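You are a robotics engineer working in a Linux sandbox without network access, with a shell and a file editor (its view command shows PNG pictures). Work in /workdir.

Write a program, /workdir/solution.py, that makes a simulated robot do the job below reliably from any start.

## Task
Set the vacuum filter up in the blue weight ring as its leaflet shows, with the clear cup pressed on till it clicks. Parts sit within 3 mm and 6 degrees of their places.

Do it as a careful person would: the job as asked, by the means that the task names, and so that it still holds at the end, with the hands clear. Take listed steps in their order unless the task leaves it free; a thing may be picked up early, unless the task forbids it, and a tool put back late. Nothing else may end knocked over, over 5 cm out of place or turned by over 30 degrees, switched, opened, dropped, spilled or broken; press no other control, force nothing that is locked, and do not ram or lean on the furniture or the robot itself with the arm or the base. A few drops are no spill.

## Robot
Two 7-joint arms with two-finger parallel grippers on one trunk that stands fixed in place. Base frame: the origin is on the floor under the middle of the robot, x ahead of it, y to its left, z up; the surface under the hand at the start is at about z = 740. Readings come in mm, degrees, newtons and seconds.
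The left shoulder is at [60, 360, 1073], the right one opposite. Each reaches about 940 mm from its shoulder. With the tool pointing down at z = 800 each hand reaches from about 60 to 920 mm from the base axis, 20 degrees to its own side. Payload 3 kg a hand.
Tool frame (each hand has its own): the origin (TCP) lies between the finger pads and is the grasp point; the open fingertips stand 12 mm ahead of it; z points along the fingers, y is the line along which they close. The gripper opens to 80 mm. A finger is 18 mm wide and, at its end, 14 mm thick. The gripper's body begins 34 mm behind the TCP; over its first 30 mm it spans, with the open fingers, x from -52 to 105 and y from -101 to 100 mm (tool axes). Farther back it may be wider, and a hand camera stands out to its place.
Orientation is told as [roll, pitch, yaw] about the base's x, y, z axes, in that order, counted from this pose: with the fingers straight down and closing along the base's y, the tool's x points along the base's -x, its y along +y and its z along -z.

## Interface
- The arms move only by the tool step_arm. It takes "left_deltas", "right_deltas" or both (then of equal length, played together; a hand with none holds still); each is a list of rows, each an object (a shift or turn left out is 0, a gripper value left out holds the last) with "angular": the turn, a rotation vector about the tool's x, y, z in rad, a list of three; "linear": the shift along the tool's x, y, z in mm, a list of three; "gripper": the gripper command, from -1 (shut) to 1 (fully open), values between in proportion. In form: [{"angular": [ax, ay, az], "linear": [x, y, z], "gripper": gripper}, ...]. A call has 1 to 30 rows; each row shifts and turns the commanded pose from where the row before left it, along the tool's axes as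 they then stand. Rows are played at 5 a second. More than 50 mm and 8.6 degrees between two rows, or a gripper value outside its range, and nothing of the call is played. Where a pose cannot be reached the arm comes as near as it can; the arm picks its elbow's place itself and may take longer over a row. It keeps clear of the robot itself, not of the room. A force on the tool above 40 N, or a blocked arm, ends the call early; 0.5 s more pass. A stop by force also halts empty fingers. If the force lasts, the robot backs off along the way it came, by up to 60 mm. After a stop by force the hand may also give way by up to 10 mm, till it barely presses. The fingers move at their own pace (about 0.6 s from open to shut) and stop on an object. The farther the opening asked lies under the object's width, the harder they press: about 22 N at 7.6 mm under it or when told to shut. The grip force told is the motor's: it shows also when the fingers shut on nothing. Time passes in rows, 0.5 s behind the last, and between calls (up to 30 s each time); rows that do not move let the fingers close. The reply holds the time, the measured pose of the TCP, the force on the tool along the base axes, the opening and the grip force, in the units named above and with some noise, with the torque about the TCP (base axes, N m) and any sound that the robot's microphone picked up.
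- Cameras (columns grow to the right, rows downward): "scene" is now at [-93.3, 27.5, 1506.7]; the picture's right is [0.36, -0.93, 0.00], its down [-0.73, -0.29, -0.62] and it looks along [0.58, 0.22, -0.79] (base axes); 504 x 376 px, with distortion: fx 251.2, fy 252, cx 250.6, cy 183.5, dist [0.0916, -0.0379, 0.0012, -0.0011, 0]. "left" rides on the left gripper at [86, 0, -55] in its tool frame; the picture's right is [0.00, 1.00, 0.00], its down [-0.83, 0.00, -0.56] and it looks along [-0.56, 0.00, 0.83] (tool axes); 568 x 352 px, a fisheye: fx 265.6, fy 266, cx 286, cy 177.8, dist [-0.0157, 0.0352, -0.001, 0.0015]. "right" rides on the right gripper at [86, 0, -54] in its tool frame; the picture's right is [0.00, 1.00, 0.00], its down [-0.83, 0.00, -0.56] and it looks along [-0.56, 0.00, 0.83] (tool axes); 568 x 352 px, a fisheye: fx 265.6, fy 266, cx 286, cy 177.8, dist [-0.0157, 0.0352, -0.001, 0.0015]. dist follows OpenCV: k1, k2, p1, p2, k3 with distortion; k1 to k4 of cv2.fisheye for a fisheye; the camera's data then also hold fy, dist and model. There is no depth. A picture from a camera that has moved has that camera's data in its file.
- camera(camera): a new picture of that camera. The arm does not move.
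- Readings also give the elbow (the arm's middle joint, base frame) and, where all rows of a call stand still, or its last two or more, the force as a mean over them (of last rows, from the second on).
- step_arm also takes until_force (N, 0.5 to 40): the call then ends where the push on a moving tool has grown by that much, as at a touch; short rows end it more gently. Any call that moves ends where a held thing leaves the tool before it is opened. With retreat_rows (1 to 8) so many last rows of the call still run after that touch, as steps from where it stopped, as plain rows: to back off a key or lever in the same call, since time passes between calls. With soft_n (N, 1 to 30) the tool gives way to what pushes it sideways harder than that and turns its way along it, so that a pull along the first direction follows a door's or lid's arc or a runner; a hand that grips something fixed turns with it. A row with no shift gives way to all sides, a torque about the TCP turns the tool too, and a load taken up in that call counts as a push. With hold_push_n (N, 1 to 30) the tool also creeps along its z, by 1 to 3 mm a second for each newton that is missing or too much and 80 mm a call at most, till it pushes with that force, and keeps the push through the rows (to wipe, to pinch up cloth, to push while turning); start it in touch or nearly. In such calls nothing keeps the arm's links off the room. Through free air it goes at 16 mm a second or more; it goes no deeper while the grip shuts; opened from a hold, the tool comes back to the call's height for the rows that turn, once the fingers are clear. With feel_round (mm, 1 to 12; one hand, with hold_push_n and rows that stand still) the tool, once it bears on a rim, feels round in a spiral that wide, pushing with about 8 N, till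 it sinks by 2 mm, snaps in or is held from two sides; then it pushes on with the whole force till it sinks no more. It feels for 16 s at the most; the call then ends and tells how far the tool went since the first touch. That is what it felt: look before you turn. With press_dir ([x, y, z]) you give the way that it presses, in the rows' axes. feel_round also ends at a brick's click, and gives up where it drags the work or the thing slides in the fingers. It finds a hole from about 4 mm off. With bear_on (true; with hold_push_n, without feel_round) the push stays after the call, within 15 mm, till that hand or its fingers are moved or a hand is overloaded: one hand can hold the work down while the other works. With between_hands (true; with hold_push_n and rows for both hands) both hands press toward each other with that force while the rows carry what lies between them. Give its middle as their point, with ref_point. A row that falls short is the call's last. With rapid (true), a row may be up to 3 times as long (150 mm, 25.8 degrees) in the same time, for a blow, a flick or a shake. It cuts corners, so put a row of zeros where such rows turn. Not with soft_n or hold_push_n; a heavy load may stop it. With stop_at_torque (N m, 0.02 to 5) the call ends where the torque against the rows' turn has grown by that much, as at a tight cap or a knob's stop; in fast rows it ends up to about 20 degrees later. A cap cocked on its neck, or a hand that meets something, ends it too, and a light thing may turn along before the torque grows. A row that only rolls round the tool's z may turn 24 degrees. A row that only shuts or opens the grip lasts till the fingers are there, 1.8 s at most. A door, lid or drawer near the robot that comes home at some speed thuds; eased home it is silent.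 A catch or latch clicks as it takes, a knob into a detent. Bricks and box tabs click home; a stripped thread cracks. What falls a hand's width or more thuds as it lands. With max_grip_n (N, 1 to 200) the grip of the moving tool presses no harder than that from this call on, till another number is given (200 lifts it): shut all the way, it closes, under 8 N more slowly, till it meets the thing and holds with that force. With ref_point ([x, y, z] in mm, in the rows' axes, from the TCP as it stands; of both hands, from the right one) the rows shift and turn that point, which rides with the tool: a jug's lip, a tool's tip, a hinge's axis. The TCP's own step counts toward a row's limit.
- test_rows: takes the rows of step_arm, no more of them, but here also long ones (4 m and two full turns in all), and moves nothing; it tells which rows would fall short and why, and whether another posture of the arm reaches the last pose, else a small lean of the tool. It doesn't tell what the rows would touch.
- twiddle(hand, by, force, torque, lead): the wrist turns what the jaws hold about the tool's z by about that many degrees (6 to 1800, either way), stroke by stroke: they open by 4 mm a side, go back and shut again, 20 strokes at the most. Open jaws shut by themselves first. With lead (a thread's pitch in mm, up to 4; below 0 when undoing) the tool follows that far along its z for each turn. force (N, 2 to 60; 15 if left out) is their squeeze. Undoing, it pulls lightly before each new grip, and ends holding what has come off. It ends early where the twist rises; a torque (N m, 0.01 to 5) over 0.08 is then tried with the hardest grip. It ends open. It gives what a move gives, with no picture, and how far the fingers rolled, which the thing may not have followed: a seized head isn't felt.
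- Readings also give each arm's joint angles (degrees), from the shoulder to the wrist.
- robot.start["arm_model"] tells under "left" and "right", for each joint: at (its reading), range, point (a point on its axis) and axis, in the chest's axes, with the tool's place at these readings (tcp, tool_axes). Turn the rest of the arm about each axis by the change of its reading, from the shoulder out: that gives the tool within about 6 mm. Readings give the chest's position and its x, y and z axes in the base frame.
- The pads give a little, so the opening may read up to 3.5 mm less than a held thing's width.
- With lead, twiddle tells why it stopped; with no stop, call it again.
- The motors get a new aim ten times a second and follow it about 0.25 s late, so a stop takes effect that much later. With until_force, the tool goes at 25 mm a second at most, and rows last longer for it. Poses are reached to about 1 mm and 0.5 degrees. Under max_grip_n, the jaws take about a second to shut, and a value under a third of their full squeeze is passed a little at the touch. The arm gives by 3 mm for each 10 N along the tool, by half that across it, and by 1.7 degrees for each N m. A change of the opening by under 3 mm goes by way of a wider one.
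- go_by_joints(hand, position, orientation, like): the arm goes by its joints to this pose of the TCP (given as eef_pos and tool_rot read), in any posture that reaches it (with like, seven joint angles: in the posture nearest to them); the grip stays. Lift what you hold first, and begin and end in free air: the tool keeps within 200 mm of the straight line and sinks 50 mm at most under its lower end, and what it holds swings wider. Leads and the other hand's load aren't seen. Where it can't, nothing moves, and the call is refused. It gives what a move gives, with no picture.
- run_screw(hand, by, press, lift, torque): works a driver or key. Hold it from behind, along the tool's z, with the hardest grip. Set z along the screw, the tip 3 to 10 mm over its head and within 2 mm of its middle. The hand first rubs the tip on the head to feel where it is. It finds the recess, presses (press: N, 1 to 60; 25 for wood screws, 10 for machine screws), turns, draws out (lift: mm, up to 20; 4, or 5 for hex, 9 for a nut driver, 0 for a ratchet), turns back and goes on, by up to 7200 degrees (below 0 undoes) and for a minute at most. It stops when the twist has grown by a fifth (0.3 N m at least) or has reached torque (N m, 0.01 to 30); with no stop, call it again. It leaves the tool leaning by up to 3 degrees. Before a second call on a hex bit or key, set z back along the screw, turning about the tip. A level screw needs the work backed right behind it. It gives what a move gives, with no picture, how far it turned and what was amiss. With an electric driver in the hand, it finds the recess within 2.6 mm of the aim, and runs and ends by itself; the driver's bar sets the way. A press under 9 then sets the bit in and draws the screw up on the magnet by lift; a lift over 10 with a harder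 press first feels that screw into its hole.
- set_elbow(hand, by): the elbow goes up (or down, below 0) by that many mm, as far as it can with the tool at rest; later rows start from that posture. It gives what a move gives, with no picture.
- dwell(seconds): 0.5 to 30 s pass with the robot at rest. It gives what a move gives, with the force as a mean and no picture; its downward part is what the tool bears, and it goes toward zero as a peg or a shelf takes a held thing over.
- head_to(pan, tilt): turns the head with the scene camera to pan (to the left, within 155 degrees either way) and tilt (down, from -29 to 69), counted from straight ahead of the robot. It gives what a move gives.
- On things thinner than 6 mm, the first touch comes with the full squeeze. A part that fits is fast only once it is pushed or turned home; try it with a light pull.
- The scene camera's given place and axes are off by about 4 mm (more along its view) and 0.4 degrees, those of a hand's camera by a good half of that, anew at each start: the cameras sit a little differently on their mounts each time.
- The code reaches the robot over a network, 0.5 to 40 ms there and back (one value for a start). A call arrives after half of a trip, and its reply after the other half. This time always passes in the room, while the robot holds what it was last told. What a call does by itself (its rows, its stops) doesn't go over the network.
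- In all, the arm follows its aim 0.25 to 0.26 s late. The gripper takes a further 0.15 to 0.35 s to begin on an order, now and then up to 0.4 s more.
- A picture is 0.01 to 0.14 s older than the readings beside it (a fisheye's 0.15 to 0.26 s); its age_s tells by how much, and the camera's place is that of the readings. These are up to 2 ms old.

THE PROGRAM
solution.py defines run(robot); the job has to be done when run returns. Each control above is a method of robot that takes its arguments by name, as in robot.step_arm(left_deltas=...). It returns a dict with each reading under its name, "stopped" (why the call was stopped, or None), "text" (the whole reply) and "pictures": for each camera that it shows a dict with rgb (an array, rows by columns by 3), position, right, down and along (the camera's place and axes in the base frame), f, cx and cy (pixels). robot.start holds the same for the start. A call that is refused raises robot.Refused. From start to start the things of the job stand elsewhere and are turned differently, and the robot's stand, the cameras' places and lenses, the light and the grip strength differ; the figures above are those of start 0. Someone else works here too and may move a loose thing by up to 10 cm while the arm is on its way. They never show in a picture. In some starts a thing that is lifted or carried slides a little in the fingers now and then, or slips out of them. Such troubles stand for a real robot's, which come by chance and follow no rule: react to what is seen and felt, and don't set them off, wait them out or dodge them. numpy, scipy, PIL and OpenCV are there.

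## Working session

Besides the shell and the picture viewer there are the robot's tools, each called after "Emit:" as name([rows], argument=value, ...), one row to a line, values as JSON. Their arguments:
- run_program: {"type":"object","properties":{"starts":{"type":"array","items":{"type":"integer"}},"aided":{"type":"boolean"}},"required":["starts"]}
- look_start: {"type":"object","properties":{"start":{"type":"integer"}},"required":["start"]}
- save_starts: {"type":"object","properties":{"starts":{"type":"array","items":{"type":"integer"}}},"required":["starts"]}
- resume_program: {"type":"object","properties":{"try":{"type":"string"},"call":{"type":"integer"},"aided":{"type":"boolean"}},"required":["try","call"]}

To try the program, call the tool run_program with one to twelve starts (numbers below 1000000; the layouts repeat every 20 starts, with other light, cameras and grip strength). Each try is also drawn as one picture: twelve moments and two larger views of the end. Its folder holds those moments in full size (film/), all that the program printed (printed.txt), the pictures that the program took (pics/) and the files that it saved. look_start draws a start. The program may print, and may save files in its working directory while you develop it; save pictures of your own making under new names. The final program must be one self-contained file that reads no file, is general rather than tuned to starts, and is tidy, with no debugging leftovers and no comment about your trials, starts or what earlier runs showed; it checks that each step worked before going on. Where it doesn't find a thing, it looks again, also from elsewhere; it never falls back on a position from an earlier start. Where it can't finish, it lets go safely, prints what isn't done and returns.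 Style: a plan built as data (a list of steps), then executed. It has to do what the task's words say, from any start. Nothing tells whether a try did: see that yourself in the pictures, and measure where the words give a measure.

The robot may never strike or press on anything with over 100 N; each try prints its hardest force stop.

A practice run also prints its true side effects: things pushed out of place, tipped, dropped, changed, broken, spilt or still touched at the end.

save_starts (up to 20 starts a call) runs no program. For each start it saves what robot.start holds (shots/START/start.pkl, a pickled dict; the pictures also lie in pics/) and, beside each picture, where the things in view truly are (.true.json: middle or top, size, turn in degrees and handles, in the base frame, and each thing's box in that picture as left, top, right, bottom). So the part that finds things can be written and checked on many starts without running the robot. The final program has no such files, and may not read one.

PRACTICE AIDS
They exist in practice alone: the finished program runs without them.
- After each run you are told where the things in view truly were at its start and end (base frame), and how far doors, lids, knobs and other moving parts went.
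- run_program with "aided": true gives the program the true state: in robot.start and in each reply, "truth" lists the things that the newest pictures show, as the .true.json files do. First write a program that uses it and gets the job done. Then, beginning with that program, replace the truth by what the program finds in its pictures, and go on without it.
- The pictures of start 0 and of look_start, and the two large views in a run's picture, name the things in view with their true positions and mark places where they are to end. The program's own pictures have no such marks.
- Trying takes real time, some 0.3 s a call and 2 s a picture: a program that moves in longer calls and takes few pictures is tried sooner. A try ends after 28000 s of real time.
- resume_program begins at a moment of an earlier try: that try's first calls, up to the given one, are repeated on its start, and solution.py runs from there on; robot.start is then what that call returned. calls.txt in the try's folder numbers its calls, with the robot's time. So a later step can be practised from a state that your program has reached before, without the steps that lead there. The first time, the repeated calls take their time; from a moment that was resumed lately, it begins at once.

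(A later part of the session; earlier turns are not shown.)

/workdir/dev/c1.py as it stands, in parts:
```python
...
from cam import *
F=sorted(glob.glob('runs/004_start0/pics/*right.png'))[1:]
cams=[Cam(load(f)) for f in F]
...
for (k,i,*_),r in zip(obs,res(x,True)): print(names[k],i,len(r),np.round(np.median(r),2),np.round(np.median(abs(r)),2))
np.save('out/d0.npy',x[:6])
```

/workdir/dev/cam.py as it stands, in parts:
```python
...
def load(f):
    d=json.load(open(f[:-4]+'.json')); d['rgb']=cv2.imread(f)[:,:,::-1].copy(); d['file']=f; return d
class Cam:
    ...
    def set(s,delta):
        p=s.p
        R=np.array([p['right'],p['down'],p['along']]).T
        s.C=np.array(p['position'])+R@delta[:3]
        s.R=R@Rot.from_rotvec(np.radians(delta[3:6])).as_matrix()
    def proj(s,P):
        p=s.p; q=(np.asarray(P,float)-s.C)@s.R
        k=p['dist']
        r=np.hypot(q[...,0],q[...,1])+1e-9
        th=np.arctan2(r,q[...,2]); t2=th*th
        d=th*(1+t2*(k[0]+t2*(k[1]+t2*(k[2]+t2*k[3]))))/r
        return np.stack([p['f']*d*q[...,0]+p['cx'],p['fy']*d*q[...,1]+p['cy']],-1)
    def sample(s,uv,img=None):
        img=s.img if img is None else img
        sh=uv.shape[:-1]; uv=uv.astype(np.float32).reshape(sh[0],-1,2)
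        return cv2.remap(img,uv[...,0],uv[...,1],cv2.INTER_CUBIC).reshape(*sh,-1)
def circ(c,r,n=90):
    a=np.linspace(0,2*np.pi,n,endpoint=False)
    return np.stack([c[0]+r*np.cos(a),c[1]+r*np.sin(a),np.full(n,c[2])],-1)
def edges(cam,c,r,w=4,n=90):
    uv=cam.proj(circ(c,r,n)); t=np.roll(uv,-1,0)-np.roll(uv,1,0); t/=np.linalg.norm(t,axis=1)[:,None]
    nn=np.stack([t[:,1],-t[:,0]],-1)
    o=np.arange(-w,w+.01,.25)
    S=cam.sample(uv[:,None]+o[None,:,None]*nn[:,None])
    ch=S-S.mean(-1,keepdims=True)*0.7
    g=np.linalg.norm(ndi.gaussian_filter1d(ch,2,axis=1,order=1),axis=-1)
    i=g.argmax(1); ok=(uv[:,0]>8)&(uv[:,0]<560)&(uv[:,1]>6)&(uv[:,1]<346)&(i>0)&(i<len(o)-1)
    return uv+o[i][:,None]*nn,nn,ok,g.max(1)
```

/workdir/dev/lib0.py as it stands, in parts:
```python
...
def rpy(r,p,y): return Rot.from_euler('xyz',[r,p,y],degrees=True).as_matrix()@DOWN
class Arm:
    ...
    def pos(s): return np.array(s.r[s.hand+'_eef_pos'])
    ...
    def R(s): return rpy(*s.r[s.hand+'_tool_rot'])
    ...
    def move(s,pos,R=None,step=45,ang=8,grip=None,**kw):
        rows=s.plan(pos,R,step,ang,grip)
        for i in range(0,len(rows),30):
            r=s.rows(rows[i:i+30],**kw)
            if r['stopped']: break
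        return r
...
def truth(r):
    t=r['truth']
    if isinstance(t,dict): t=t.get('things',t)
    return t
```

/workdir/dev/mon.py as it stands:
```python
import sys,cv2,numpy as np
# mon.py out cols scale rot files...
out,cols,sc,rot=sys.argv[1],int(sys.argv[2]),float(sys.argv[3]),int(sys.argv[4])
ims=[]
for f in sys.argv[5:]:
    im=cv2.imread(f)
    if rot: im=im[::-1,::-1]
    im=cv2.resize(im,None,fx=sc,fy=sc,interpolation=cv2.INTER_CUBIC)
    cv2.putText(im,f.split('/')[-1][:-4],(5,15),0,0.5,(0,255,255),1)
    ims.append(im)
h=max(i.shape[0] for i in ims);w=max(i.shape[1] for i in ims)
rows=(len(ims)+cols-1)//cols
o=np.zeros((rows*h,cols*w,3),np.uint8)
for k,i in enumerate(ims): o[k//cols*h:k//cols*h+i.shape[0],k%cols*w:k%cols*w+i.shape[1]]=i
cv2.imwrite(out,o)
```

Emit:
run_program(starts=[0], aided=true)

```text
start 0: the program ran to its end; ended at 77 s after 85 calls; force stops 0; side effects: none; picture: runs/005_start0/film.png
truly, at the start (base frame, mm): flask weight ring middle [508.0, 156.0, 753.0], turned -25.0 degrees; side-arm flask middle [679.0, 49.0, 792.0], turned -92.0 degrees; rubber bung middle [430.0, 353.0, 751.0], turned -78.0 degrees; funnel base middle [625.0, -52.0, 776.0], turned -91.0 degrees; sieve plate middle [547.0, -50.0, 792.0], turned -91.0 degrees; filter disc middle [472.0, -48.0, 793.0], turned -91.0 degrees; funnel lid middle [366.0, 199.0, 753.0], turned 107.0 degrees; funnel cup middle [653.0, 155.0, 774.0], turned 59.0 degrees; exhaust poppet middle [526.0, 430.0, 757.0], turned -90.0 degrees; funnel stand middle [547.0, -50.0, 765.0], turned -91.0 degrees; exhaust cap middle [430.0, 560.0, 755.0], turned -90.0 degrees; pump vane middle [575.0, 430.0, 771.0], turned -90.0 degrees; drive coupling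 middle [495.0, 540.0, 750.0], turned -90.0 degrees; pump vane middle [622.0, 430.0, 771.0], turned -90.0 degrees; rotor stand middle [600.0, 430.0, 753.0], turned -90.0 degrees; brass thumb nut middle [495.0, 605.0, 748.0], turned -90.0 degrees
truly, at the end (base frame, mm): flask weight ring middle [508.0, 156.0, 753.0], turned -25.0 degrees; side-arm flask middle [679.0, 49.0, 792.0], turned -92.0 degrees; rubber bung middle [430.0, 353.0, 751.0], turned -78.0 degrees; funnel base middle [625.0, -52.0, 776.0], turned -91.0 degrees; sieve plate middle [547.0, -50.0, 792.0], turned -91.0 degrees; filter disc middle [472.0, -48.0, 793.0], turned -91.0 degrees; funnel lid middle [366.0, 199.0, 753.0], turned 107.0 degrees; funnel cup middle [653.0, 155.0, 774.0], turned 59.0 degrees; funnel stand middle [547.0, -50.0, 765.0], turned -91.0 degrees; tails jar middle [520.0, -175.0, 761.0], turned -90.0 degrees; exhaust cap middle [430.0, 560.0, 755.0], turned -90.0 degrees; inlet strainer middle [430.0, 640.0, 752.0], turned -90.0 degrees; drive coupling middle [495.0, 540.0, 750.0], turned -90.0 degrees; brass thumb nut middle [495.0, 605.0, 748.0], turned -90.0 degrees; main jar middle [490.0, -255.0, 761.0], turned -90.0 degrees; brass thumb nut middle [495.0, 665.0, 748.0], turned -90.0 degrees
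52.4, 34.7, -5.2, 94.8, -9.0, 51.7, -81.4] stop None {}
[625, -52, 785] t 59.7 pos [625.9, -45.8, 870.2] rot [0.2, -25.0, 90.0] F [-0.1, -1.1, 0.4] T [0.05, 0.03, -0.03] gap 80.1 0.1 J [28.8, 29.5, -2.7, 111.0, 43.1, 35.9, -98.2] stop None {}
   dwell t 60.7 pos [625.8, -45.5, 870.4] rot [0.1, -25.0, 90.0] F [0.2, 0.6, 0.0] T [0.01, -0.02, 0.02] gap 80.1 0.1 J [28.8, 29.5, -2.7, 111.0, 43.1, 35.8, -98.2] stop None {}
[547, -50, 785] t 61.7 pos [547.2, -43.5, 869.8] rot [-0.1, -25.1, 89.9] F [-0.6, -0.3, -0.1] T [-0.02, 0.03, 0.02] gap 80.1 0.1 J [30.1, 20.6, 1.3, 126.0, 48.4, 28.2, -100.8] stop None {}
   dwell t 62.8 pos [547.2, -43.4, 869.7] rot [0.1, -25.0, 89.9] F [0.1, 0.8, -0.1] T [-0.02, -0.03, 0.0] gap 80.1 0.1 J [30.2, 20.7, 1.2, 125.8, 48.1, 28.5, -100.6] stop None {}
[472, -48, 785] t 63.8 pos [471.4, -42.0, 868.7] rot [0.0, -25.0, 89.9] F [-0.2, -1.1, -0.2] T [0.0, 0.01, 0.0] gap 80.1 0.0 J [31.5, 13.2, 6.1, 138.0, 55.6, 22.3, -103.6] stop None {}
   dwell t 64.8 pos [470.7, -41.2, 868.9] rot [0.1, -25.0, 90.0] F [0.4, 0.1, 0.7] T [0.0, -0.02, -0.02] gap 80.1 0.1 J [31.6, 13.3, 6.0, 137.9, 55.3, 22.5, -103.3] stop None {}
grip t 69.0 pos [500.3, 0.3, 1000.0] rot [0.0, 0.1, 0.1] F [0.2, -1.1, 0.7] T [-0.01, -0.01, -0.01] gap 59.9 0.1 J [50.6, 8.2, -11.7, 119.3, 2.1, 52.8, 37.7] stop None {}
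grip t 69.9 pos [500.3, 0.4, 1000.0] rot [0.0, 0.1, 0.1] F [-0.8, -0.4, -0.3] T [0.0, 0.02, 0.0] gap 59.9 0.1 J [50.6, 8.2, -11.7, 119.3, 2.1, 52.8, 37.7] stop None {}
grip t 70.9 pos [500.3, 0.4, 1000.0] rot [0.0, 0.1, 0.1] F [-1.2, 0.3, 0.3] T [0.02, 0.0, -0.01] gap 40.0 0.1 J [50.6, 8.2, -11.7, 119.3, 2.1, 52.8, 37.7] stop None {}
grip t 71.9 pos [500.3, 0.3, 1000.0] rot [0.0, 0.1, 0.1] F [-0.3, -0.5, 0.2] T [-0.01, 0.01, 0.0] gap 40.0 0.1 J [50.6, 8.2, -11.7, 119.3, 2.1, 52.8, 37.7] stop None {}
grip t 73.1 pos [500.3, 0.4, 1000.0] rot [0.0, 0.1, 0.1] F [1.0, -0.2, 0.3] T [0.0, -0.01, 0.0] gap 19.9 0.0 J [50.6, 8.2, -11.7, 119.3, 2.1, 52.8, 37.7] stop None {}
grip t 74.0 pos [500.3, 0.4, 1000.0] rot [0.0, 0.1, 0.1] F [0.1, 0.1, -0.6] T [-0.02, 0.01, 0.01] gap 19.9 0.0 J [50.6, 8.2, -11.7, 119.3, 2.1, 52.8, 37.7] stop None {}
grip t 75.0 pos [500.3, 0.3, 1000.0] rot [0.0, 0.1, 0.1] F [-0.2, 0.2, -0.1] T [0.0, 0.02, 0.0] gap 0.0 17.5 J [50.6, 8.2, -11.7, 119.3, 2.1, 52.8, 37.7] stop None {}
grip t 76.0 pos [500.3, 0.3, 1000.0] rot [0.0, 0.1, 0.1] F [0.0, -0.1, 0.0] T [-0.05, 0.0, -0.03] gap 0.0 16.9 J [50.6, 8.2, -11.7, 119.3, 2.1, 52.8, 37.7] stop None {}
```

```bash
cd /workdir; cut -d' ' -f1-12,20-24 runs/005_start0/printed.txt | head -40; grep -A1 '^\[' runs/005_start0/printed.txt | sed 's/ F .*//' | head -30; tail -8 runs/005_start0/printed.txt | sed 's/ J .*//'; F=($(ls runs/005_start0/pics/*right.png | tail -n 7)); python3 dev/mon.py out/a.png 2 1.5 1 ${F[@]:0:4} ${F[6]}
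```

```text
a t 2.5 pos [500.0, 100.5, 951.1] rot [-0.1, 0.1, 0.0] F gap 80.1 0.1 J [40.1,
zero t 3.3 pos [500.1, 100.2, 951.1] rot [0.0, 0.0, 0.1] F gap 80.1 0.1 J [40.0,
zero t 4.0 pos [500.2, 100.2, 951.1] rot [0.0, 0.0, 0.1] F gap 80.1 0.0 J [40.1,
zero t 4.8 pos [500.2, 100.2, 951.1] rot [0.0, 0.0, 0.1] F gap 80.1 0.1 J [40.0,
fix t 5.5 pos [500.6, 99.3, 949.6] rot [0.0, 0.0, 0.1] F gap 80.1 0.0 J [40.0,
fix t 6.3 pos [500.1, 100.3, 949.9] rot [0.0, 0.0, -0.5] F gap 80.1 0.0 J [40.1,
fix t 7.0 pos [499.4, 100.2, 949.3] rot [0.0, 0.0, 0.1] F gap 80.1 0.1 J [40.1,
fix t 7.8 pos [499.6, 100.3, 950.5] rot [0.0, 0.0, 0.0] F gap 80.1 0.0 J [40.1,
fix t 8.5 pos [500.0, 99.2, 949.6] rot [0.0, 0.0, 0.0] F gap 80.1 0.0 J [40.0,
x.5 t 9.3 pos [499.9, 99.3, 949.6] rot [0.0, 0.0, 0.0] F gap 80.1 0.0 J [40.0,
x.5 t 10.0 pos [499.9, 99.3, 949.6] rot [0.0, 0.0, 0.0] F gap 80.1 0.0 J [40.0,
x.5 t 10.8 pos [498.6, 99.9, 949.7] rot [0.0, 0.0, 0.0] F gap 80.1 0.1 J [40.1,
x.5 t 11.5 pos [498.7, 99.9, 949.6] rot [0.0, 0.0, 0.0] F gap 80.1 0.1 J [40.1,
z5 t 12.3 pos [498.7, 100.1, 944.6] rot [0.0, 0.0, 0.0] F gap 80.1 0.0 J [40.1,
z5 t 13.0 pos [498.0, 99.7, 939.9] rot [0.0, 0.0, 0.0] F gap 80.1 0.1 J [40.1,
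z5 t 13.8 pos [498.0, 99.7, 935.0] rot [0.0, 0.0, 0.0] F gap 80.1 0.1 J [40.1,
z20 t 15.1 pos [498.3, 99.2, 914.7] rot [0.0, 0.0, 0.0] F gap 80.1 0.0 J [40.2,
z20 t 16.5 pos [498.7, 99.3, 893.9] rot [0.0, 0.0, 0.0] F gap 80.1 0.1 J [40.3,
z20 t 17.8 pos [498.0, 99.1, 874.8] rot [0.0, 0.0, 0.0] F gap 80.1 0.1 J [40.4,
fix t 18.8 pos [499.8, 100.1, 950.4] rot [0.0, 0.0, 0.1] F gap 80.1 0.1 J [39.9,
fix t 19.5 pos [499.9, 100.1, 950.3] rot [0.0, 0.0, 0.0] F gap 80.1 0.0 J [39.9,
fix t 20.3 pos [500.9, 100.4, 948.9] rot [0.0, 0.0, 0.0] F gap 80.1 0.0 J [39.8,
z20 uf t 22.8 pos [500.5, 100.4, 929.1] rot [0.0, 0.0, 0.0] 0.01] gap 80.1 0.1 J
z20 uf t 25.4 pos [500.0, 100.5, 908.9] rot [0.0, 0.0, 0.0] 0.02] gap 80.1 0.0 J
[508, 156, 766] t 28.4 pos [508.8, 139.6, 866.8] rot [-0.2, -0.2, 0.01, 0.0] gap 80.1 0.1
   dwell t 29.5 pos [508.9, 139.8, 866.8] rot [-0.2, [0.01, 0.01, 0.02] gap 80.1
[508, 156, 766] t 30.5 pos [507.1, 192.8, 900.2] rot [0.3, 9.8, -0.03, 0.03] gap 80.1 0.1
   dwell t 31.5 pos [507.1, 192.5, 899.9] rot [0.2, [0.0, -0.02, -0.01] gap 80.1
[508, 156, 766] t 33.3 pos [519.6, 143.9, 865.8] rot [0.1, 0.1, -0.03, 0.02] gap 80.1 0.1
   dwell t 34.4 pos [519.6, 143.9, 866.0] rot [0.1, [0.0, 0.01, 0.02] gap 80.1
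[508, 156, 766] t 35.5 pos [482.6, 181.7, 898.8] rot [0.1, 9.8, 0.0, -0.01] gap 80.1 0.0
   dwell t 36.6 pos [482.8, 181.6, 898.8] rot [0.1, [-0.02, 0.01, 0.03] gap 80.1
[508, 156, 766] t 38.4 pos [525.0, 157.4, 867.7] rot [-0.1, 0.3, 0.02, 0.01] gap 80.1 0.0
   dwell t 39.4 pos [525.0, 157.3, 867.6] rot [-0.1, [-0.02, 0.0, -0.01] gap 80.1
[508, 156, 766] t 40.4 pos [470.4, 155.6, 897.6] rot [0.2, 9.9, -0.02, -0.01] gap 80.1 0.2
   dwell t 41.4 pos [470.3, 155.7, 897.9] rot [0.2, [-0.02, 0.0, 0.01] gap 80.1
[508, 156, 766] t 43.2 pos [519.9, 166.9, 867.2] rot [-0.2, -0.1, -0.01, 0.01] gap 80.1 0.0
   dwell t 44.3 pos [519.6, 167.6, 868.0] rot [-0.2, [-0.01, 0.02, 0.01] gap 80.1
[508, 156, 766] t 45.4 pos [483.0, 129.9, 899.6] rot [0.0, 9.8, -0.02, 0.0] gap 80.1 0.1
   dwell t 46.4 pos [483.4, 129.7, 899.5] rot [0.1, [-0.01, -0.01, 0.01] gap 80.1
[508, 156, 766] t 28.4 pos [508.8, 139.6, 866.8] rot [-0.2, -0.2, -90.0]
   dwell t 29.5 pos [508.9, 139.8, 866.8] rot [-0.2, -0.1, -90.1]
[508, 156, 766] t 30.5 pos [507.1, 192.8, 900.2] rot [0.3, 9.8, -90.0]
   dwell t 31.5 pos [507.1, 192.5, 899.9] rot [0.2, 9.9, -90.0]
[508, 156, 766] t 33.3 pos [519.6, 143.9, 865.8] rot [0.1, 0.1, -44.4]
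   dwell t 34.4 pos [519.6, 143.9, 866.0] rot [0.1, 0.1, -44.9]
[508, 156, 766] t 35.5 pos [482.6, 181.7, 898.8] rot [0.1, 9.8, -44.9]
   dwell t 36.6 pos [482.8, 181.6, 898.8] rot [0.1, 9.8, -44.9]
[508, 156, 766] t 38.4 pos [525.0, 157.4, 867.7] rot [-0.1, 0.3, 0.3]
   dwell t 39.4 pos [525.0, 157.3, 867.6] rot [-0.1, 0.3, 0.0]
[508, 156, 766] t 40.4 pos [470.4, 155.6, 897.6] rot [0.2, 9.9, 0.1]
   dwell t 41.4 pos [470.3, 155.7, 897.9] rot [0.2, 10.0, 0.1]
[508, 156, 766] t 43.2 pos [519.9, 166.9, 867.2] rot [-0.2, -0.1, 45.1]
   dwell t 44.3 pos [519.6, 167.6, 868.0] rot [-0.2, -0.1, 44.8]
[508, 156, 766] t 45.4 pos [483.0, 129.9, 899.6] rot [0.0, 9.8, 45.1]
   dwell t 46.4 pos [483.4, 129.7, 899.5] rot [0.1, 10.0, 45.0]
[508, 156, 766] t 48.2 pos [506.9, 172.6, 867.3] rot [0.0, 0.0, 90.3]
   dwell t 49.3 pos [507.3, 172.3, 867.4] rot [0.0, -0.1, 90.1]
[508, 156, 766] t 50.3 pos [509.3, 119.2, 897.5] rot [0.1, 9.8, 90.1]
   dwell t 51.3 pos [509.4, 119.3, 897.9] rot [0.1, 9.9, 90.1]
[508, 156, 766] t 53.1 pos [495.3, 167.4, 867.1] rot [0.1, 0.2, 135.1]
   dwell t 54.1 pos [495.4, 167.4, 867.3] rot [0.0, 0.1, 134.8]
[508, 156, 766] t 55.1 pos [533.7, 130.5, 899.3] rot [0.2, 9.9, 135.3]
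   dwell t 56.2 pos [533.6, 130.6, 899.6] rot [0.2, 10.0, 135.2]
[625, -52, 785] t 59.7 pos [625.9, -45.8, 870.2] rot [0.2, -25.0, 90.0]
   dwell t 60.7 pos [625.8, -45.5, 870.4] rot [0.1, -25.0, 90.0]
[547, -50, 785] t 61.7 pos [547.2, -43.5, 869.8] rot [-0.1, -25.1, 89.9]
   dwell t 62.8 pos [547.2, -43.4, 869.7] rot [0.1, -25.0, 89.9]
[472, -48, 785] t 63.8 pos [471.4, -42.0, 868.7] rot [0.0, -25.0, 89.9]
   dwell t 64.8 pos [470.7, -41.2, 868.9] rot [0.1, -25.0, 90.0]
grip t 69.0 pos [500.3, 0.3, 1000.0] rot [0.0, 0.1, 0.1] F [0.2, -1.1, 0.7] T [-0.01, -0.01, -0.01] gap 59.9 0.1
grip t 69.9 pos [500.3, 0.4, 1000.0] rot [0.0, 0.1, 0.1] F [-0.8, -0.4, -0.3] T [0.0, 0.02, 0.0] gap 59.9 0.1
grip t 70.9 pos [500.3, 0.4, 1000.0] rot [0.0, 0.1, 0.1] F [-1.2, 0.3, 0.3] T [0.02, 0.0, -0.01] gap 40.0 0.1
grip t 71.9 pos [500.3, 0.3, 1000.0] rot [0.0, 0.1, 0.1] F [-0.3, -0.5, 0.2] T [-0.01, 0.01, 0.0] gap 40.0 0.1
grip t 73.1 pos [500.3, 0.4, 1000.0] rot [0.0, 0.1, 0.1] F [1.0, -0.2, 0.3] T [0.0, -0.01, 0.0] gap 19.9 0.0
grip t 74.0 pos [500.3, 0.4, 1000.0] rot [0.0, 0.1, 0.1] F [0.1, 0.1, -0.6] T [-0.02, 0.01, 0.01] gap 19.9 0.0
grip t 75.0 pos [500.3, 0.3, 1000.0] rot [0.0, 0.1, 0.1] F [-0.2, 0.2, -0.1] T [0.0, 0.02, 0.0] gap 0.0 17.5
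grip t 76.0 pos [500.3, 0.3, 1000.0] rot [0.0, 0.1, 0.1] F [0.0, -0.1, 0.0] T [-0.05, 0.0, -0.03] gap 0.0 16.9
```

View /workdir/out/a.png

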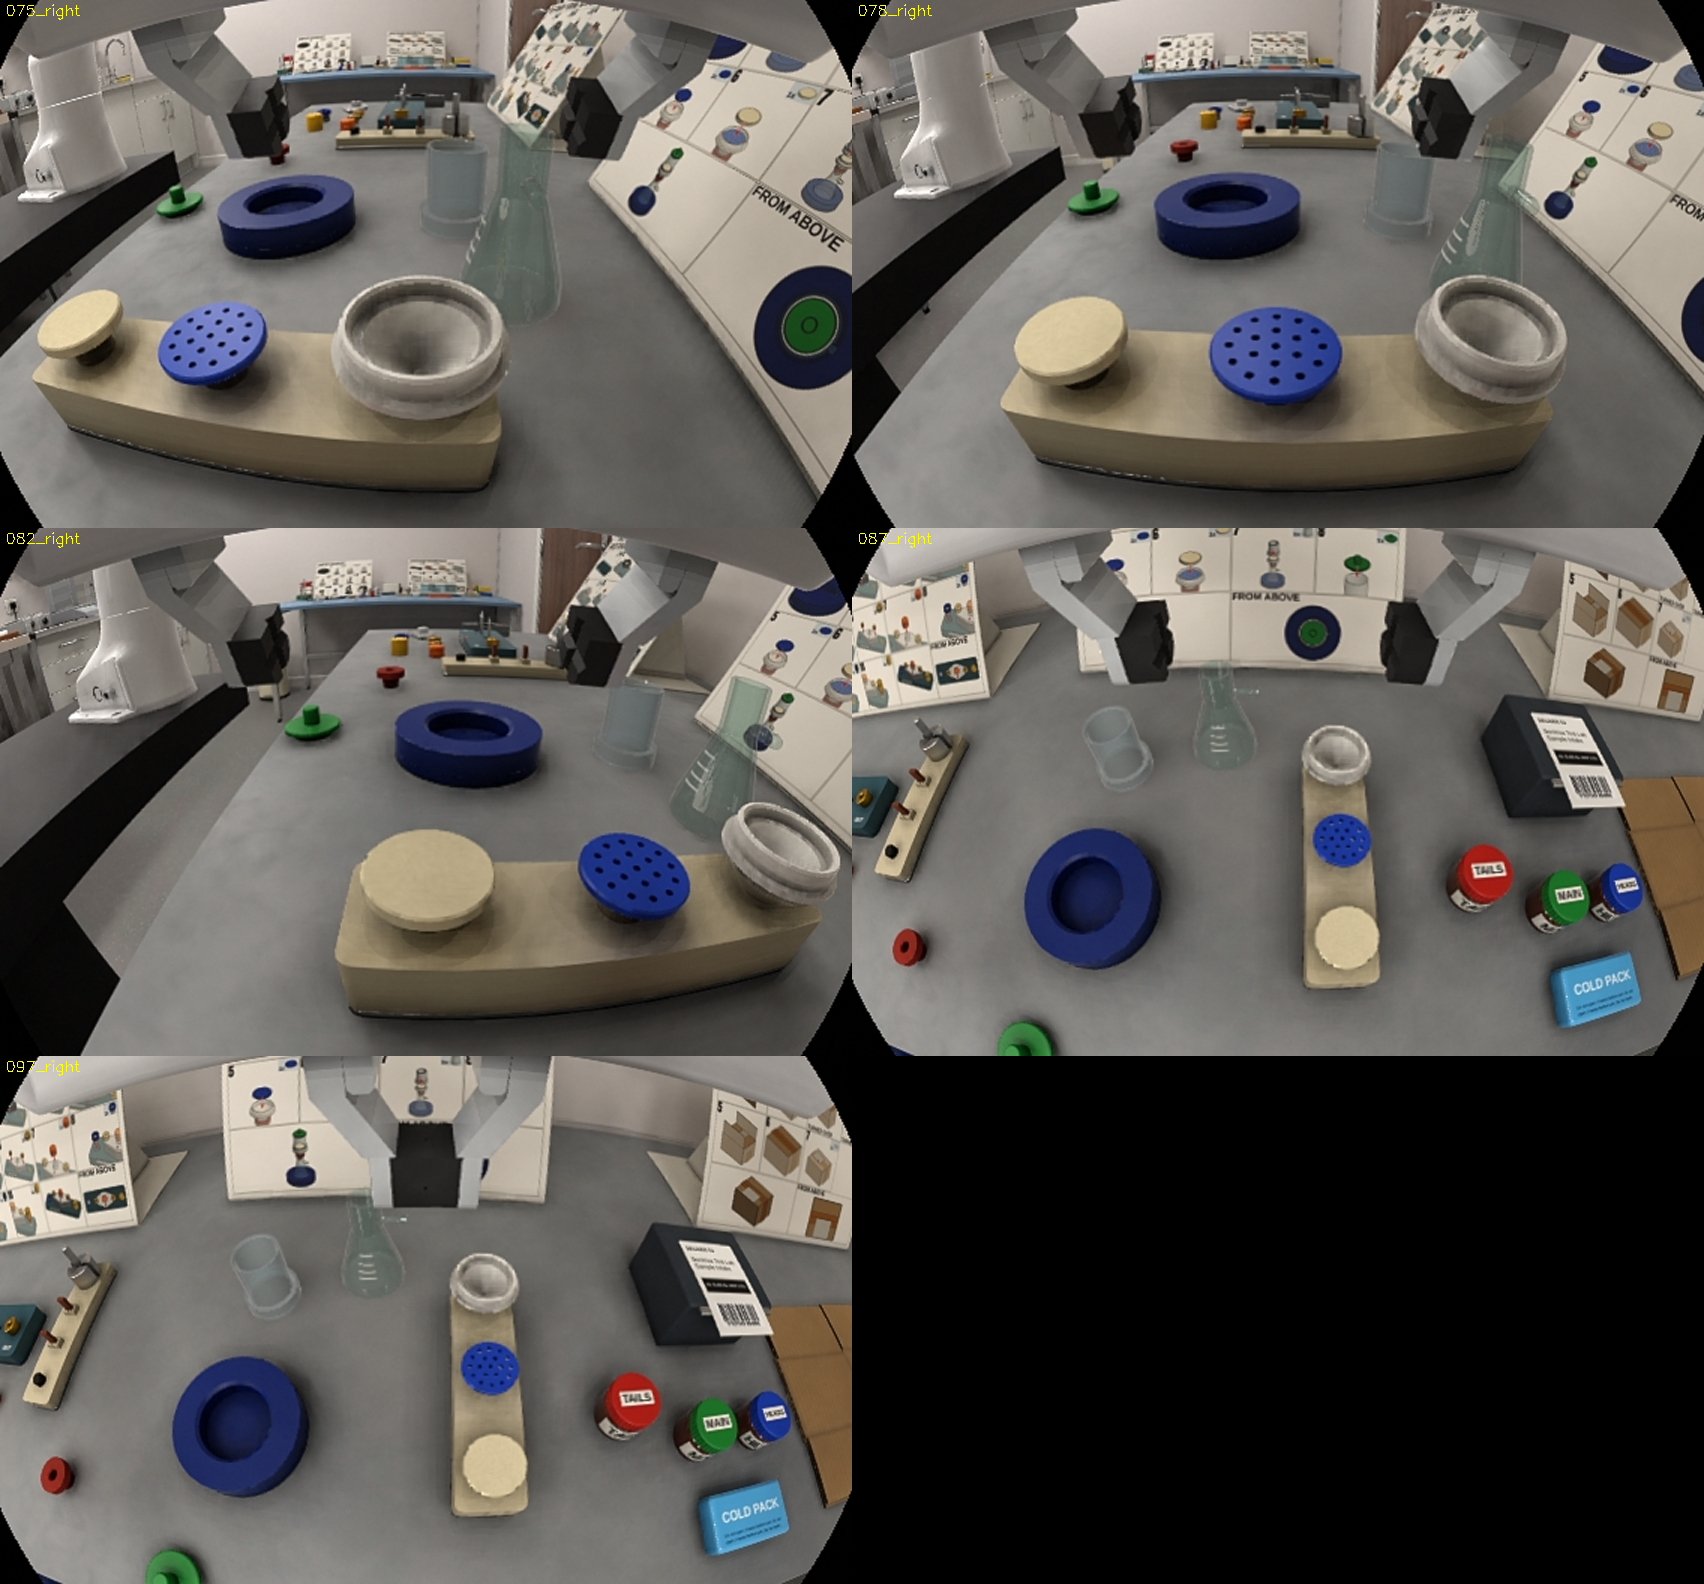

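```bash
cd /workdir; cat > dev/c2.py <<'E'
import sys; sys.path.insert(0,'dev')
from cam import *
F=sorted(glob.glob('runs/005_start0/pics/*right.png'))[1:13]
cams=[Cam(load(f)) for f in F]
x=np.array([0,0,0,0,0,0,508,156,765.5,59.])
for it,w in enumerate([8,5,3,2,2]):
    obs=[]
    o=x[6:]
    for c in cams:
        c.set(x[:6]); e,nn,ok,g=edges(c,o[:3],o[3],w)
        P=circ(o[:3],o[3]); v=c.C-P; far=(((P-o[:3])*v).sum(1))<0
        obs.append((c,e,nn,ok&far))
    def res(dx,split=False):
        out=[]; y=x+dx; o=y[6:]
        for c,e,nn,ok in obs:
            c.set(y[:6])
            out.append(((c.proj(circ(o[:3],o[3]))-e)*nn).sum(1)[ok])
        if split: return out
        return np.concatenate(out+[y[:3]/3,y[3:6]/.3,[(y[8]-765.7)*1]])
    x=x+least_squares(res,np.zeros(10),loss='soft_l1',f_scale=.3).x
    print(np.round(x,2))
for r in res(0*x,True): print(len(r),np.round(np.median(r),2),np.round(np.sqrt(np.mean(r**2)),2))
np.save('out/d0.npy',x[:6])
E
python3 dev/c2.py
cat > dev/prof.py <<'E'
import sys; sys.path.insert(0,'dev')
from cam import *
def side(cam,c,rmax,z0,z1,sc=8,gain=1.0):
    d=np.array(c[:2])-cam.C[:2]; d/=np.linalg.norm(d); u=np.array([d[1],-d[0],0])
    r=np.arange(-rmax,rmax,1/sc); z=np.arange(z1,z0,-1/sc)
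    P=np.array([c[0],c[1],0])+r[None,:,None]*u+z[:,None,None]*np.array([0,0,1.])
    im=cam.sample(cam.proj(P)); im=np.clip((im-im.mean())*gain+128,0,255).astype(np.uint8)
    for zz in range(int(np.ceil(z0/10))*10,int(z1),10):
        y=int((z1-zz)*sc); cv2.line(im,(0,y),(12,y),(255,255,0),1); cv2.putText(im,str(zz),(14,y+4),0,.4,(255,255,0),1)
    for rr in range(-int(rmax/10)*10,int(rmax),10):
        xx=int((rr+rmax)*sc); cv2.line(im,(xx,0),(xx,12),(255,255,0),1); cv2.putText(im,str(rr),(xx-8,24),0,.4,(255,255,0),1)
    return im
def overlay(cam,c,circles,sc=6,half=70,gain=1.,draw=True):
    uv0=cam.proj(np.array([c[0],c[1],np.mean([z for r,z in circles])]))
    g=np.stack(np.meshgrid(np.arange(-half,half,1/sc),np.arange(-half,half,1/sc)),-1)
    im=cam.sample(uv0-g); m=np.median(im); im=np.clip((im-m)*gain+128 if gain!=1 else im,0,255).astype(np.uint8)
    cols=[(255,255,0),(255,0,255),(0,255,255),(255,80,0),(0,255,0),(255,255,255),(255,0,0)]
    for k,(r,z) in enumerate(circles):
        for q in (uv0-cam.proj(circ([c[0],c[1],z],r,36))+half)*sc:
            if draw: cv2.circle(im,(int(round(q[0])),int(round(q[1]))),1,cols[k%7],-1)
    return im
def save(f,ims,cols):
    h=max(i.shape[0] for i in ims);w=max(i.shape[1] for i in ims)
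    rows=(len(ims)+cols-1)//cols
    o=np.zeros((rows*h,cols*w,3),np.uint8)
    for k,i in enumerate(ims): o[k//cols*h:k//cols*h+i.shape[0],k%cols*w:k%cols*w+i.shape[1]]=i
    cv2.imwrite(f,o[:,:,::-1])
E
```

```text
[ 2.8000e-01  3.0000e-01 -3.4400e+00 -4.0000e-02  1.1000e-01 -4.0000e-02
  5.0671e+02  1.5510e+02  7.6541e+02  5.9800e+01]
[ 2.8000e-01  4.0000e-01 -3.6100e+00 -1.0000e-02  1.1000e-01 -7.0000e-02
  5.0671e+02  1.5511e+02  7.6531e+02  5.9900e+01]
[ 3.3000e-01  4.0000e-01 -3.6100e+00 -1.0000e-02  1.0000e-01 -8.0000e-02
  5.0671e+02  1.5511e+02  7.6536e+02  5.9890e+01]
[ 3.3000e-01  3.9000e-01 -3.5600e+00 -1.0000e-02  9.0000e-02 -8.0000e-02
  5.0671e+02  1.5510e+02  7.6540e+02  5.9860e+01]
[ 3.2000e-01  3.8000e-01 -3.5700e+00 -1.0000e-02  1.0000e-01 -8.0000e-02
  5.0671e+02  1.5511e+02  7.6534e+02  5.9880e+01]
73 0.0 0.25
62 0.0 0.16
74 0.0 0.19
61 0.0 0.17
75 -0.01 0.18
61 -0.0 0.14
74 -0.01 0.19
62 -0.25 0.24
74 -0.0 0.23
61 -0.0 0.25
74 0.01 0.24
61 0.25 0.31
```

```bash
cd /workdir; python3 - <<'E'
import pickle,numpy as np
for s in range(0,20,3):
    d=pickle.load(open(f'/workdir/shots/{s}/start.pkl','rb'))
    p=d['pictures']['scene']; print(p['f'],p['cx'],p['cy'],p['dist'],p['position'],d['pictures']['left']['f'])
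E
sed -i 's/    return uv+o\[i\]\[:,None\]\*nn,nn,ok,g.max(1)/    j=np.clip(i,1,len(o)-2);k=np.arange(n);a,b,c=g[k,j-1],g[k,j],g[k,j+1];f=np.clip(.5*(a-c)\/(a-2*b+c-1e-9),-1,1)*.25\n    return uv+(o[i]+f)[:,None]*nn,nn,ok,g.max(1)/' dev/cam.py
cat > dev/c3.py <<'E'
import sys; sys.path.insert(0,'dev')
from cam import *
np.set_printoptions(suppress=True,linewidth=150)
F5=sorted(glob.glob('runs/005_start0/pics/*right.png'))[1:]
F4=sorted(glob.glob('runs/004_start0/pics/*right.png'))[1:]
for name,F,lens in [('5',F5[:12],0),('5',F5[:12],1),('5 all',F5,0),('5 all',F5,1),('4',[F4[i] for i in [9,10,11,12,25,26,27,29,30,31]],0),('both',F5+[F4[i] for i in [9,10,11,12,25,26,27,29,30,31]],0),('both',F5+[F4[i] for i in [9,10,11,12,25,26,27,29,30,31]],1)]:
  cams=[Cam(load(f)) for f in F]
  x=np.array([0,0,0,0,0,0,508,156,765.5,59.,0,0,0])
  def setc(c,y):
    c.set(y[:6]); c.p['f']=265.6*(1+y[10]/100);c.p['fy']=266*(1+y[10]/100);c.p['cx']=286+y[11];c.p['cy']=177.8+y[12]
  for it,w in enumerate([8,5,3,2,2]):
    obs=[]
    o=x[6:]
    for c in cams:
        setc(c,x); e,nn,ok,g=edges(c,o[:3],o[3],w)
        P=circ(o[:3],o[3]); v=c.C-P; far=(((P-o[:3])*v).sum(1))<0
        obs.append((c,e,nn,ok&far))
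    def res(dx,split=False):
        out=[]; y=x+dx; o=y[6:]
        for c,e,nn,ok in obs:
            setc(c,y)
            out.append(((c.proj(circ(o[:3],o[3]))-e)*nn).sum(1)[ok])
        if split: return out
        return np.concatenate(out+[y[:3]/3,y[3:6]/.3,[(y[8]-765.7)*1],y[10:]*(.3 if lens else 1000)])
    x=x+least_squares(res,np.zeros(13),loss='soft_l1',f_scale=.3).x
  print(name,lens,np.round(x,2))
  print('   ',np.round([np.median(abs(r)) for r in res(0*x,True)],2))
E
python3 dev/c3.py
```

```text
251.2 250.6 183.5 [ 0.0916 -0.0379  0.0012 -0.0011  0.    ] [ -93.3   27.5 1506.7] 265.6
203.9 250.6 183.5 [ 0.0916 -0.0379  0.0012 -0.0011  0.    ] [ -92.6    4.7 1501. ] 265.6
204.9 250.6 183.5 [ 0.0916 -0.0379  0.0012 -0.0011  0.    ] [ -83.5   -6.2 1513.8] 265.6
205.2 250.6 183.5 [ 0.0916 -0.0379  0.0012 -0.0011  0.    ] [ -85.1    3.4 1510.9] 265.6
237.0 250.6 183.5 [ 0.0916 -0.0379  0.0012 -0.0011  0.    ] [ -90.2   12.2 1505.2] 265.6
240.9 250.6 183.5 [ 0.0916 -0.0379  0.0012 -0.0011  0.    ] [ -90.8   12.7 1504.4] 265.6
200.0 250.6 183.5 [ 0.0916 -0.0379  0.0012 -0.0011  0.    ] [ -85.5   19.2 1513.6] 265.6
5 0 [  0.35   0.39  -3.6   -0.01   0.09  -0.08 506.71 155.1  765.37  59.88   0.    -0.     0.  ]
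    [0.17 0.11 0.12 0.1  0.13 0.09 0.13 0.2  0.13 0.15 0.16 0.24]
5 1 [  0.28  -0.07  -4.34  -0.03   0.02  -0.08 506.71 155.1  765.59  59.68   0.6   -0.4   -0.61]
    [0.15 0.12 0.11 0.09 0.11 0.09 0.11 0.21 0.12 0.12 0.14 0.22]
5 all 0 [  0.49  -0.74  -2.48  -0.17   0.06  -0.13 506.71 155.1  764.42  59.76   0.    -0.    -0.  ]
    [0.14 0.11 0.11 0.13 0.12 0.1  0.11 0.17 0.13 0.15 0.15 0.26 0.22 0.1  0.25 0.09 0.08 0.07 0.1 ]
5 all 1 [  0.49  -0.76  -2.65   0.06  -0.11  -0.16 506.71 155.1  764.38  59.78   0.07  -0.77  -1.08]
    [0.13 0.12 0.13 0.13 0.13 0.09 0.12 0.18 0.13 0.14 0.15 0.27 0.21 0.11 0.24 0.08 0.08 0.07 0.09]
4 0 [ -0.11  -1.63  -1.59  -0.36  -0.08  -0.45 506.42 154.01 764.22  59.35   0.    -0.    -0.  ]
    [0.3  0.23 0.14 0.3  1.31 0.57 1.23 1.13 1.16 0.28]
both 0 [  0.41  -0.98  -1.91  -0.21   0.09  -0.26 506.69 155.13 764.32  59.58   0.    -0.     0.  ]
    [0.14 0.17 0.2  0.16 0.12 0.09 0.13 0.16 0.14 0.17 0.17 0.32 0.14 0.1  0.15 0.2  0.15 0.2  0.19 0.2  0.32 0.17 0.75 1.34 0.45 1.08 0.7  1.28 1.1 ]
both 1 [  0.09  -0.97  -2.1   -0.65  -0.86  -0.2  506.68 155.14 764.27  59.59   0.06  -4.75   2.07]
    [0.15 0.18 0.22 0.17 0.14 0.1  0.13 0.16 0.13 0.18 0.19 0.32 0.1  0.11 0.14 0.15 0.1  0.12 0.16 0.25 0.36 0.12 0.8  1.3  0.98 1.17 0.92 1.2  0.68]
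```

```bash
cd /workdir; cat > dev/p1.py <<'E'
import sys; sys.path.insert(0,'dev')
from prof import *
D=np.array([0.49,-0.74,-2.48,-0.17,0.06,-0.13])
F5=sorted(glob.glob('runs/005_start0/pics/*right.png'))[1:]
F4=sorted(glob.glob('runs/004_start0/pics/*right.png'))[1:]
C=lambda f:Cam(load(f),D)
fl=[678,50.5];cup=[651.7,154.1]
ims=[side(C(F5[12]),fl,45,715,860,5,2.5),side(C(F4[12]),fl,45,715,860,5,2.5),side(C(F4[24]),fl,45,715,860,5,2.5),side(C(F4[16]),fl,45,715,860,5,2.5),
side(C(F5[12]),cup,45,715,860,5,2.5),side(C(F4[12]),cup,45,715,860,5,2.5),side(C(F5[14]),[428.7,352.1],30,725,790,7.5,1.5),side(C(F5[14]),[364.7,198.1],35,725,790,6.4,1.5)]
save('out/a.png',ims,4)
E
python3 dev/p1.py
```

```text
(no output)
```

View /workdir/out/a.png

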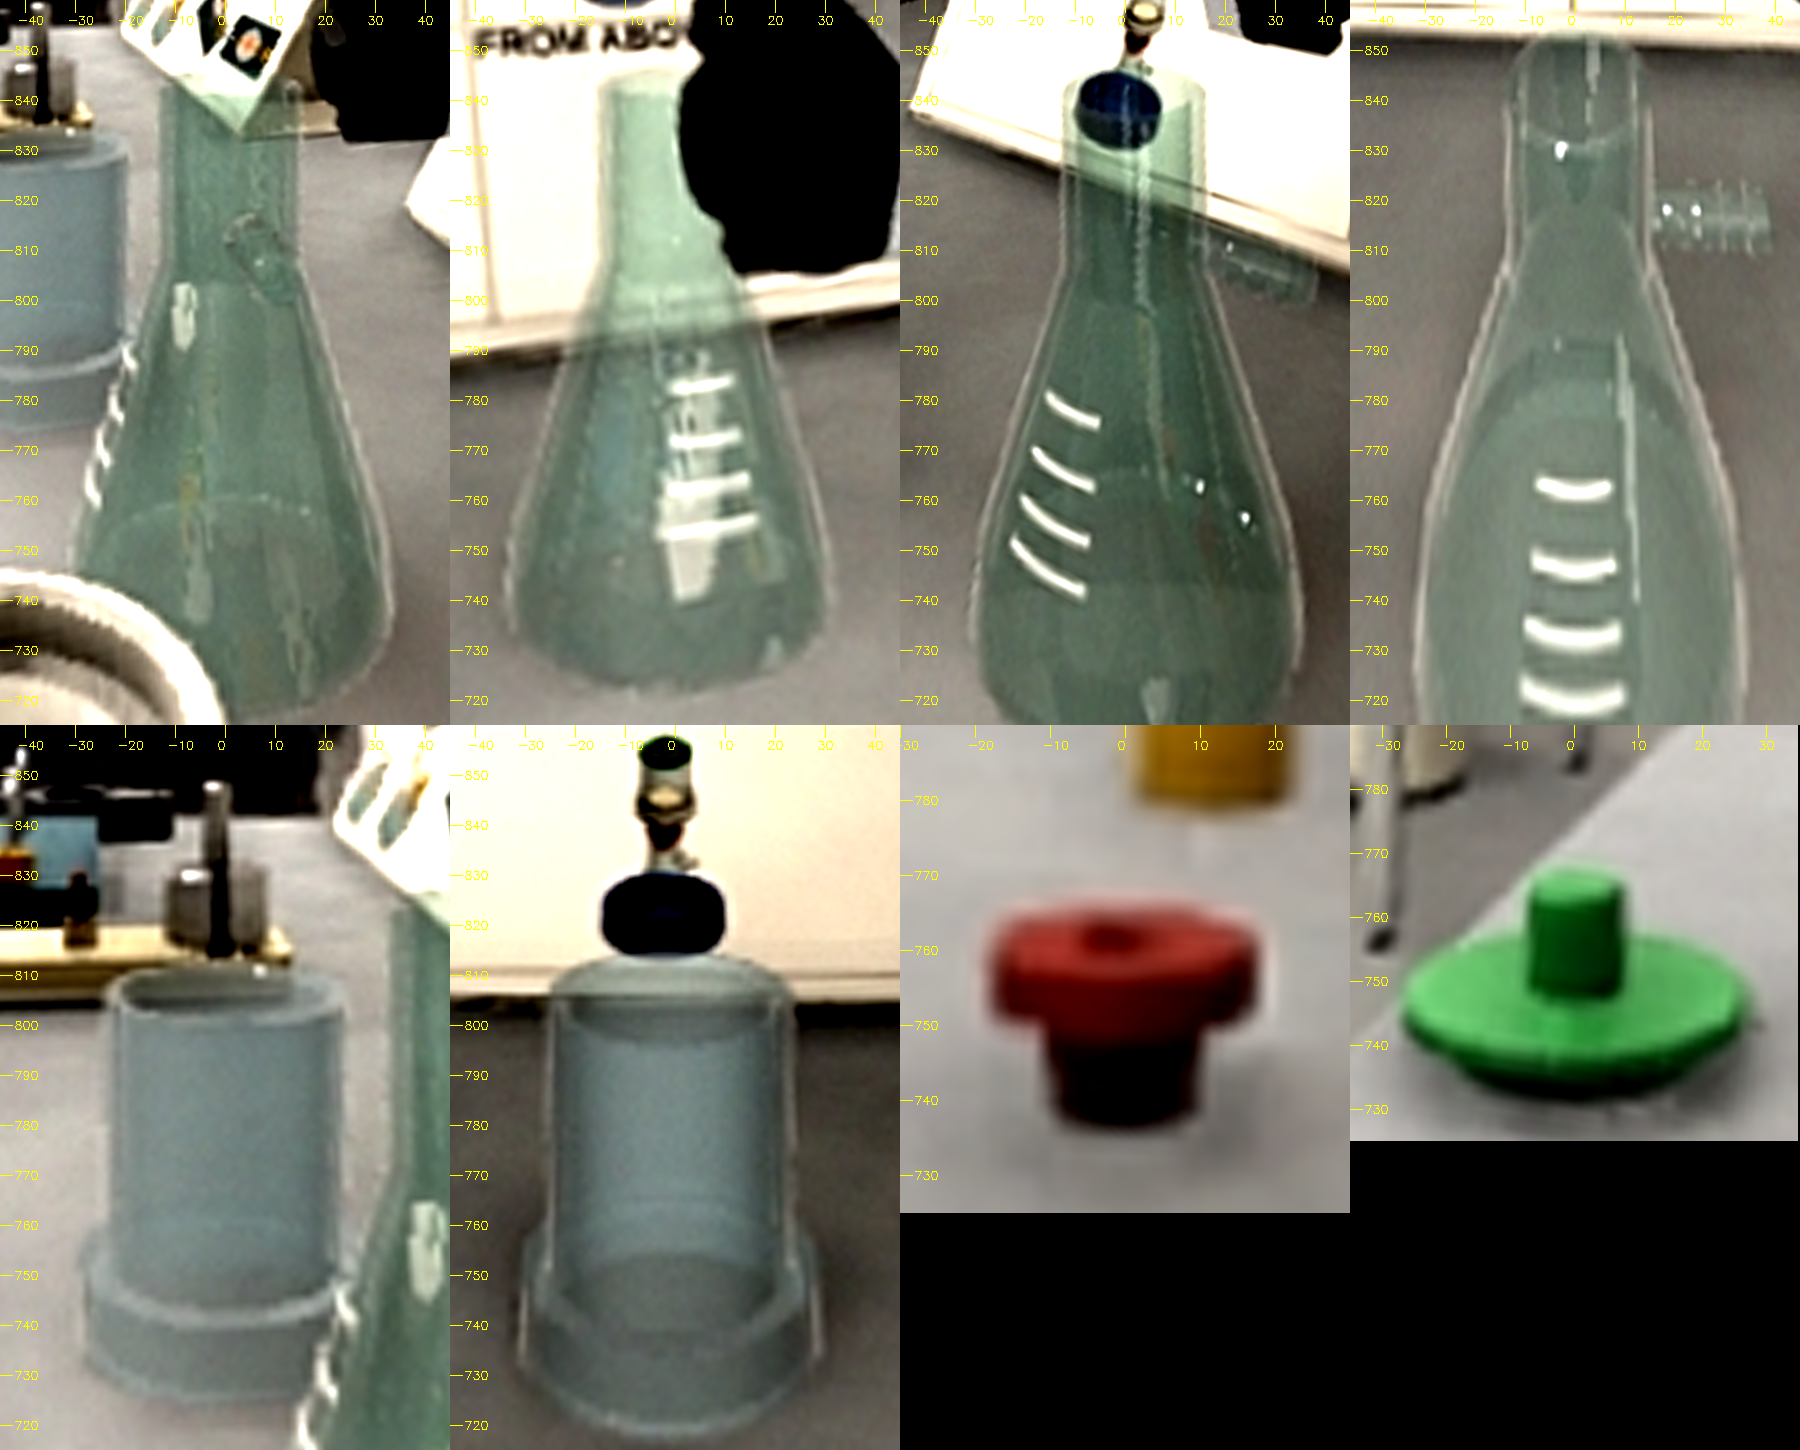

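```bash
cd /workdir; cat > dev/e4.py <<'E'
CAM=np.array([86,0,-54.]); AL=np.array([-0.561,0,0.828])
Z={'linear':[0,0,0]}
T={}
def upd(r):
    for t in truth(r): T[t['name']]=t
def tr(n): t=T[n]; return (t['centre'],t['tilt'],t['foot_top_z'])
def fix(A,p,R,n=4,tol=.45):
    for i in range(n):
        A.rows([Z,Z])
        if np.linalg.norm((A.pos-p)[:2])<tol: break
        A.move(p,R)
def snap(A):
    A.st['r']=A.robot.dwell(seconds=.5); r=A.robot.camera(camera=A.hand); upd(r)
def sh(A,tag):
    r=A.r;h=A.hand
    print(tag,r[h+'_eef_pos'],r[h+'_tool_rot'],'F',r[h+'_ft_force'],'gap',r[h+'_finger_gap'],r[h+'_grip_force'],r['stopped'],[l for l in r['text'].split('\n') if not l.startswith(('left','right','chest','head','time'))])
def run(robot):
    st={'r':robot.start}; upd(robot.start)
    L=Arm(robot,'left',st); R=Arm(robot,'right',st)
    off=np.array([-1.3,-.9])
    ring=np.array([508,156])+off
    def watch(z):
        Rw=rpy(0,-50,-90); L.move(np.array([ring[0],ring[1],z])-Rw@(CAM+AL*250),Rw)
    L.move([500,460,1080]); 
    def job(A,name,xy,zg,w,zc,zend,yaw=0,f=6,push=0,dst=ring,film=True):
        R0=rpy(0,0,yaw); xy=np.array(xy)+off
        A.move([*A.pos[:2],max(A.pos[2],zc)],R0)
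        A.move([*xy,max(A.pos[2],zc)],R0,grip=min(1,(w+24)/40-1)); A.move([*xy,zg+60],R0); snap(A)
        A.move([*xy,zg+25],R0); fix(A,[*xy,zg+25],R0); A.move([*xy,zg],R0,step=8,until_force=8); sh(A,name+' down')
        A.rows([{'gripper':-1}]); A.rows([Z,Z]); sh(A,'grip'); snap(A)
        A.move([*xy,zg+45],R0,step=15); A.move([*xy,zc],R0,step=30); st['r']=robot.dwell(seconds=1); sh(A,'lifted'); snap(A); print(tr(name))
        A.move([*dst,zc],R0,step=30); fix(A,[*dst,zc],R0); snap(A); sh(A,'over')
        if film: snap(L)
        print(tr(name))
        r=A.move([*dst,zend],R0,step=3,until_force=f); sh(A,'touch'); snap(A); sh(A,'after'); print(tr(name))
        if film: snap(L)
        for pf in push:
            r=A.move(A.pos-[0,0,12],R0,step=1,until_force=pf); sh(A,'push %s'%pf); snap(A); sh(A,'after'); print(tr(name))
        A.rows([{'gripper':min(1,(w+24)/40-1)}]); A.rows([Z]); sh(A,'open')
        A.move([*dst,A.pos[2]+50],R0,step=15); snap(A)
        if film: snap(L)
        print(name,tr(name),tr('side-arm flask'),tr('flask weight ring'))
    watch(800)
    job(R,'side-arm flask',[679,51.5],837,28,930,830,push=[5])
    R.move([500,-100,1000]); L.move([500,430,1050],rpy(0,0,0))
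    job(L,'rubber bung',[430,353],762,36,900,855,yaw=-45,push=[5,8],film=False)
    L.move([500,460,1080],rpy(0,0,0)); watch(870)
    job(R,'funnel base',[625,-52],800,59,950,870,push=[5,8])
E
cat dev/lib0.py dev/e4.py > solution.py
```

```text
(no output)
```

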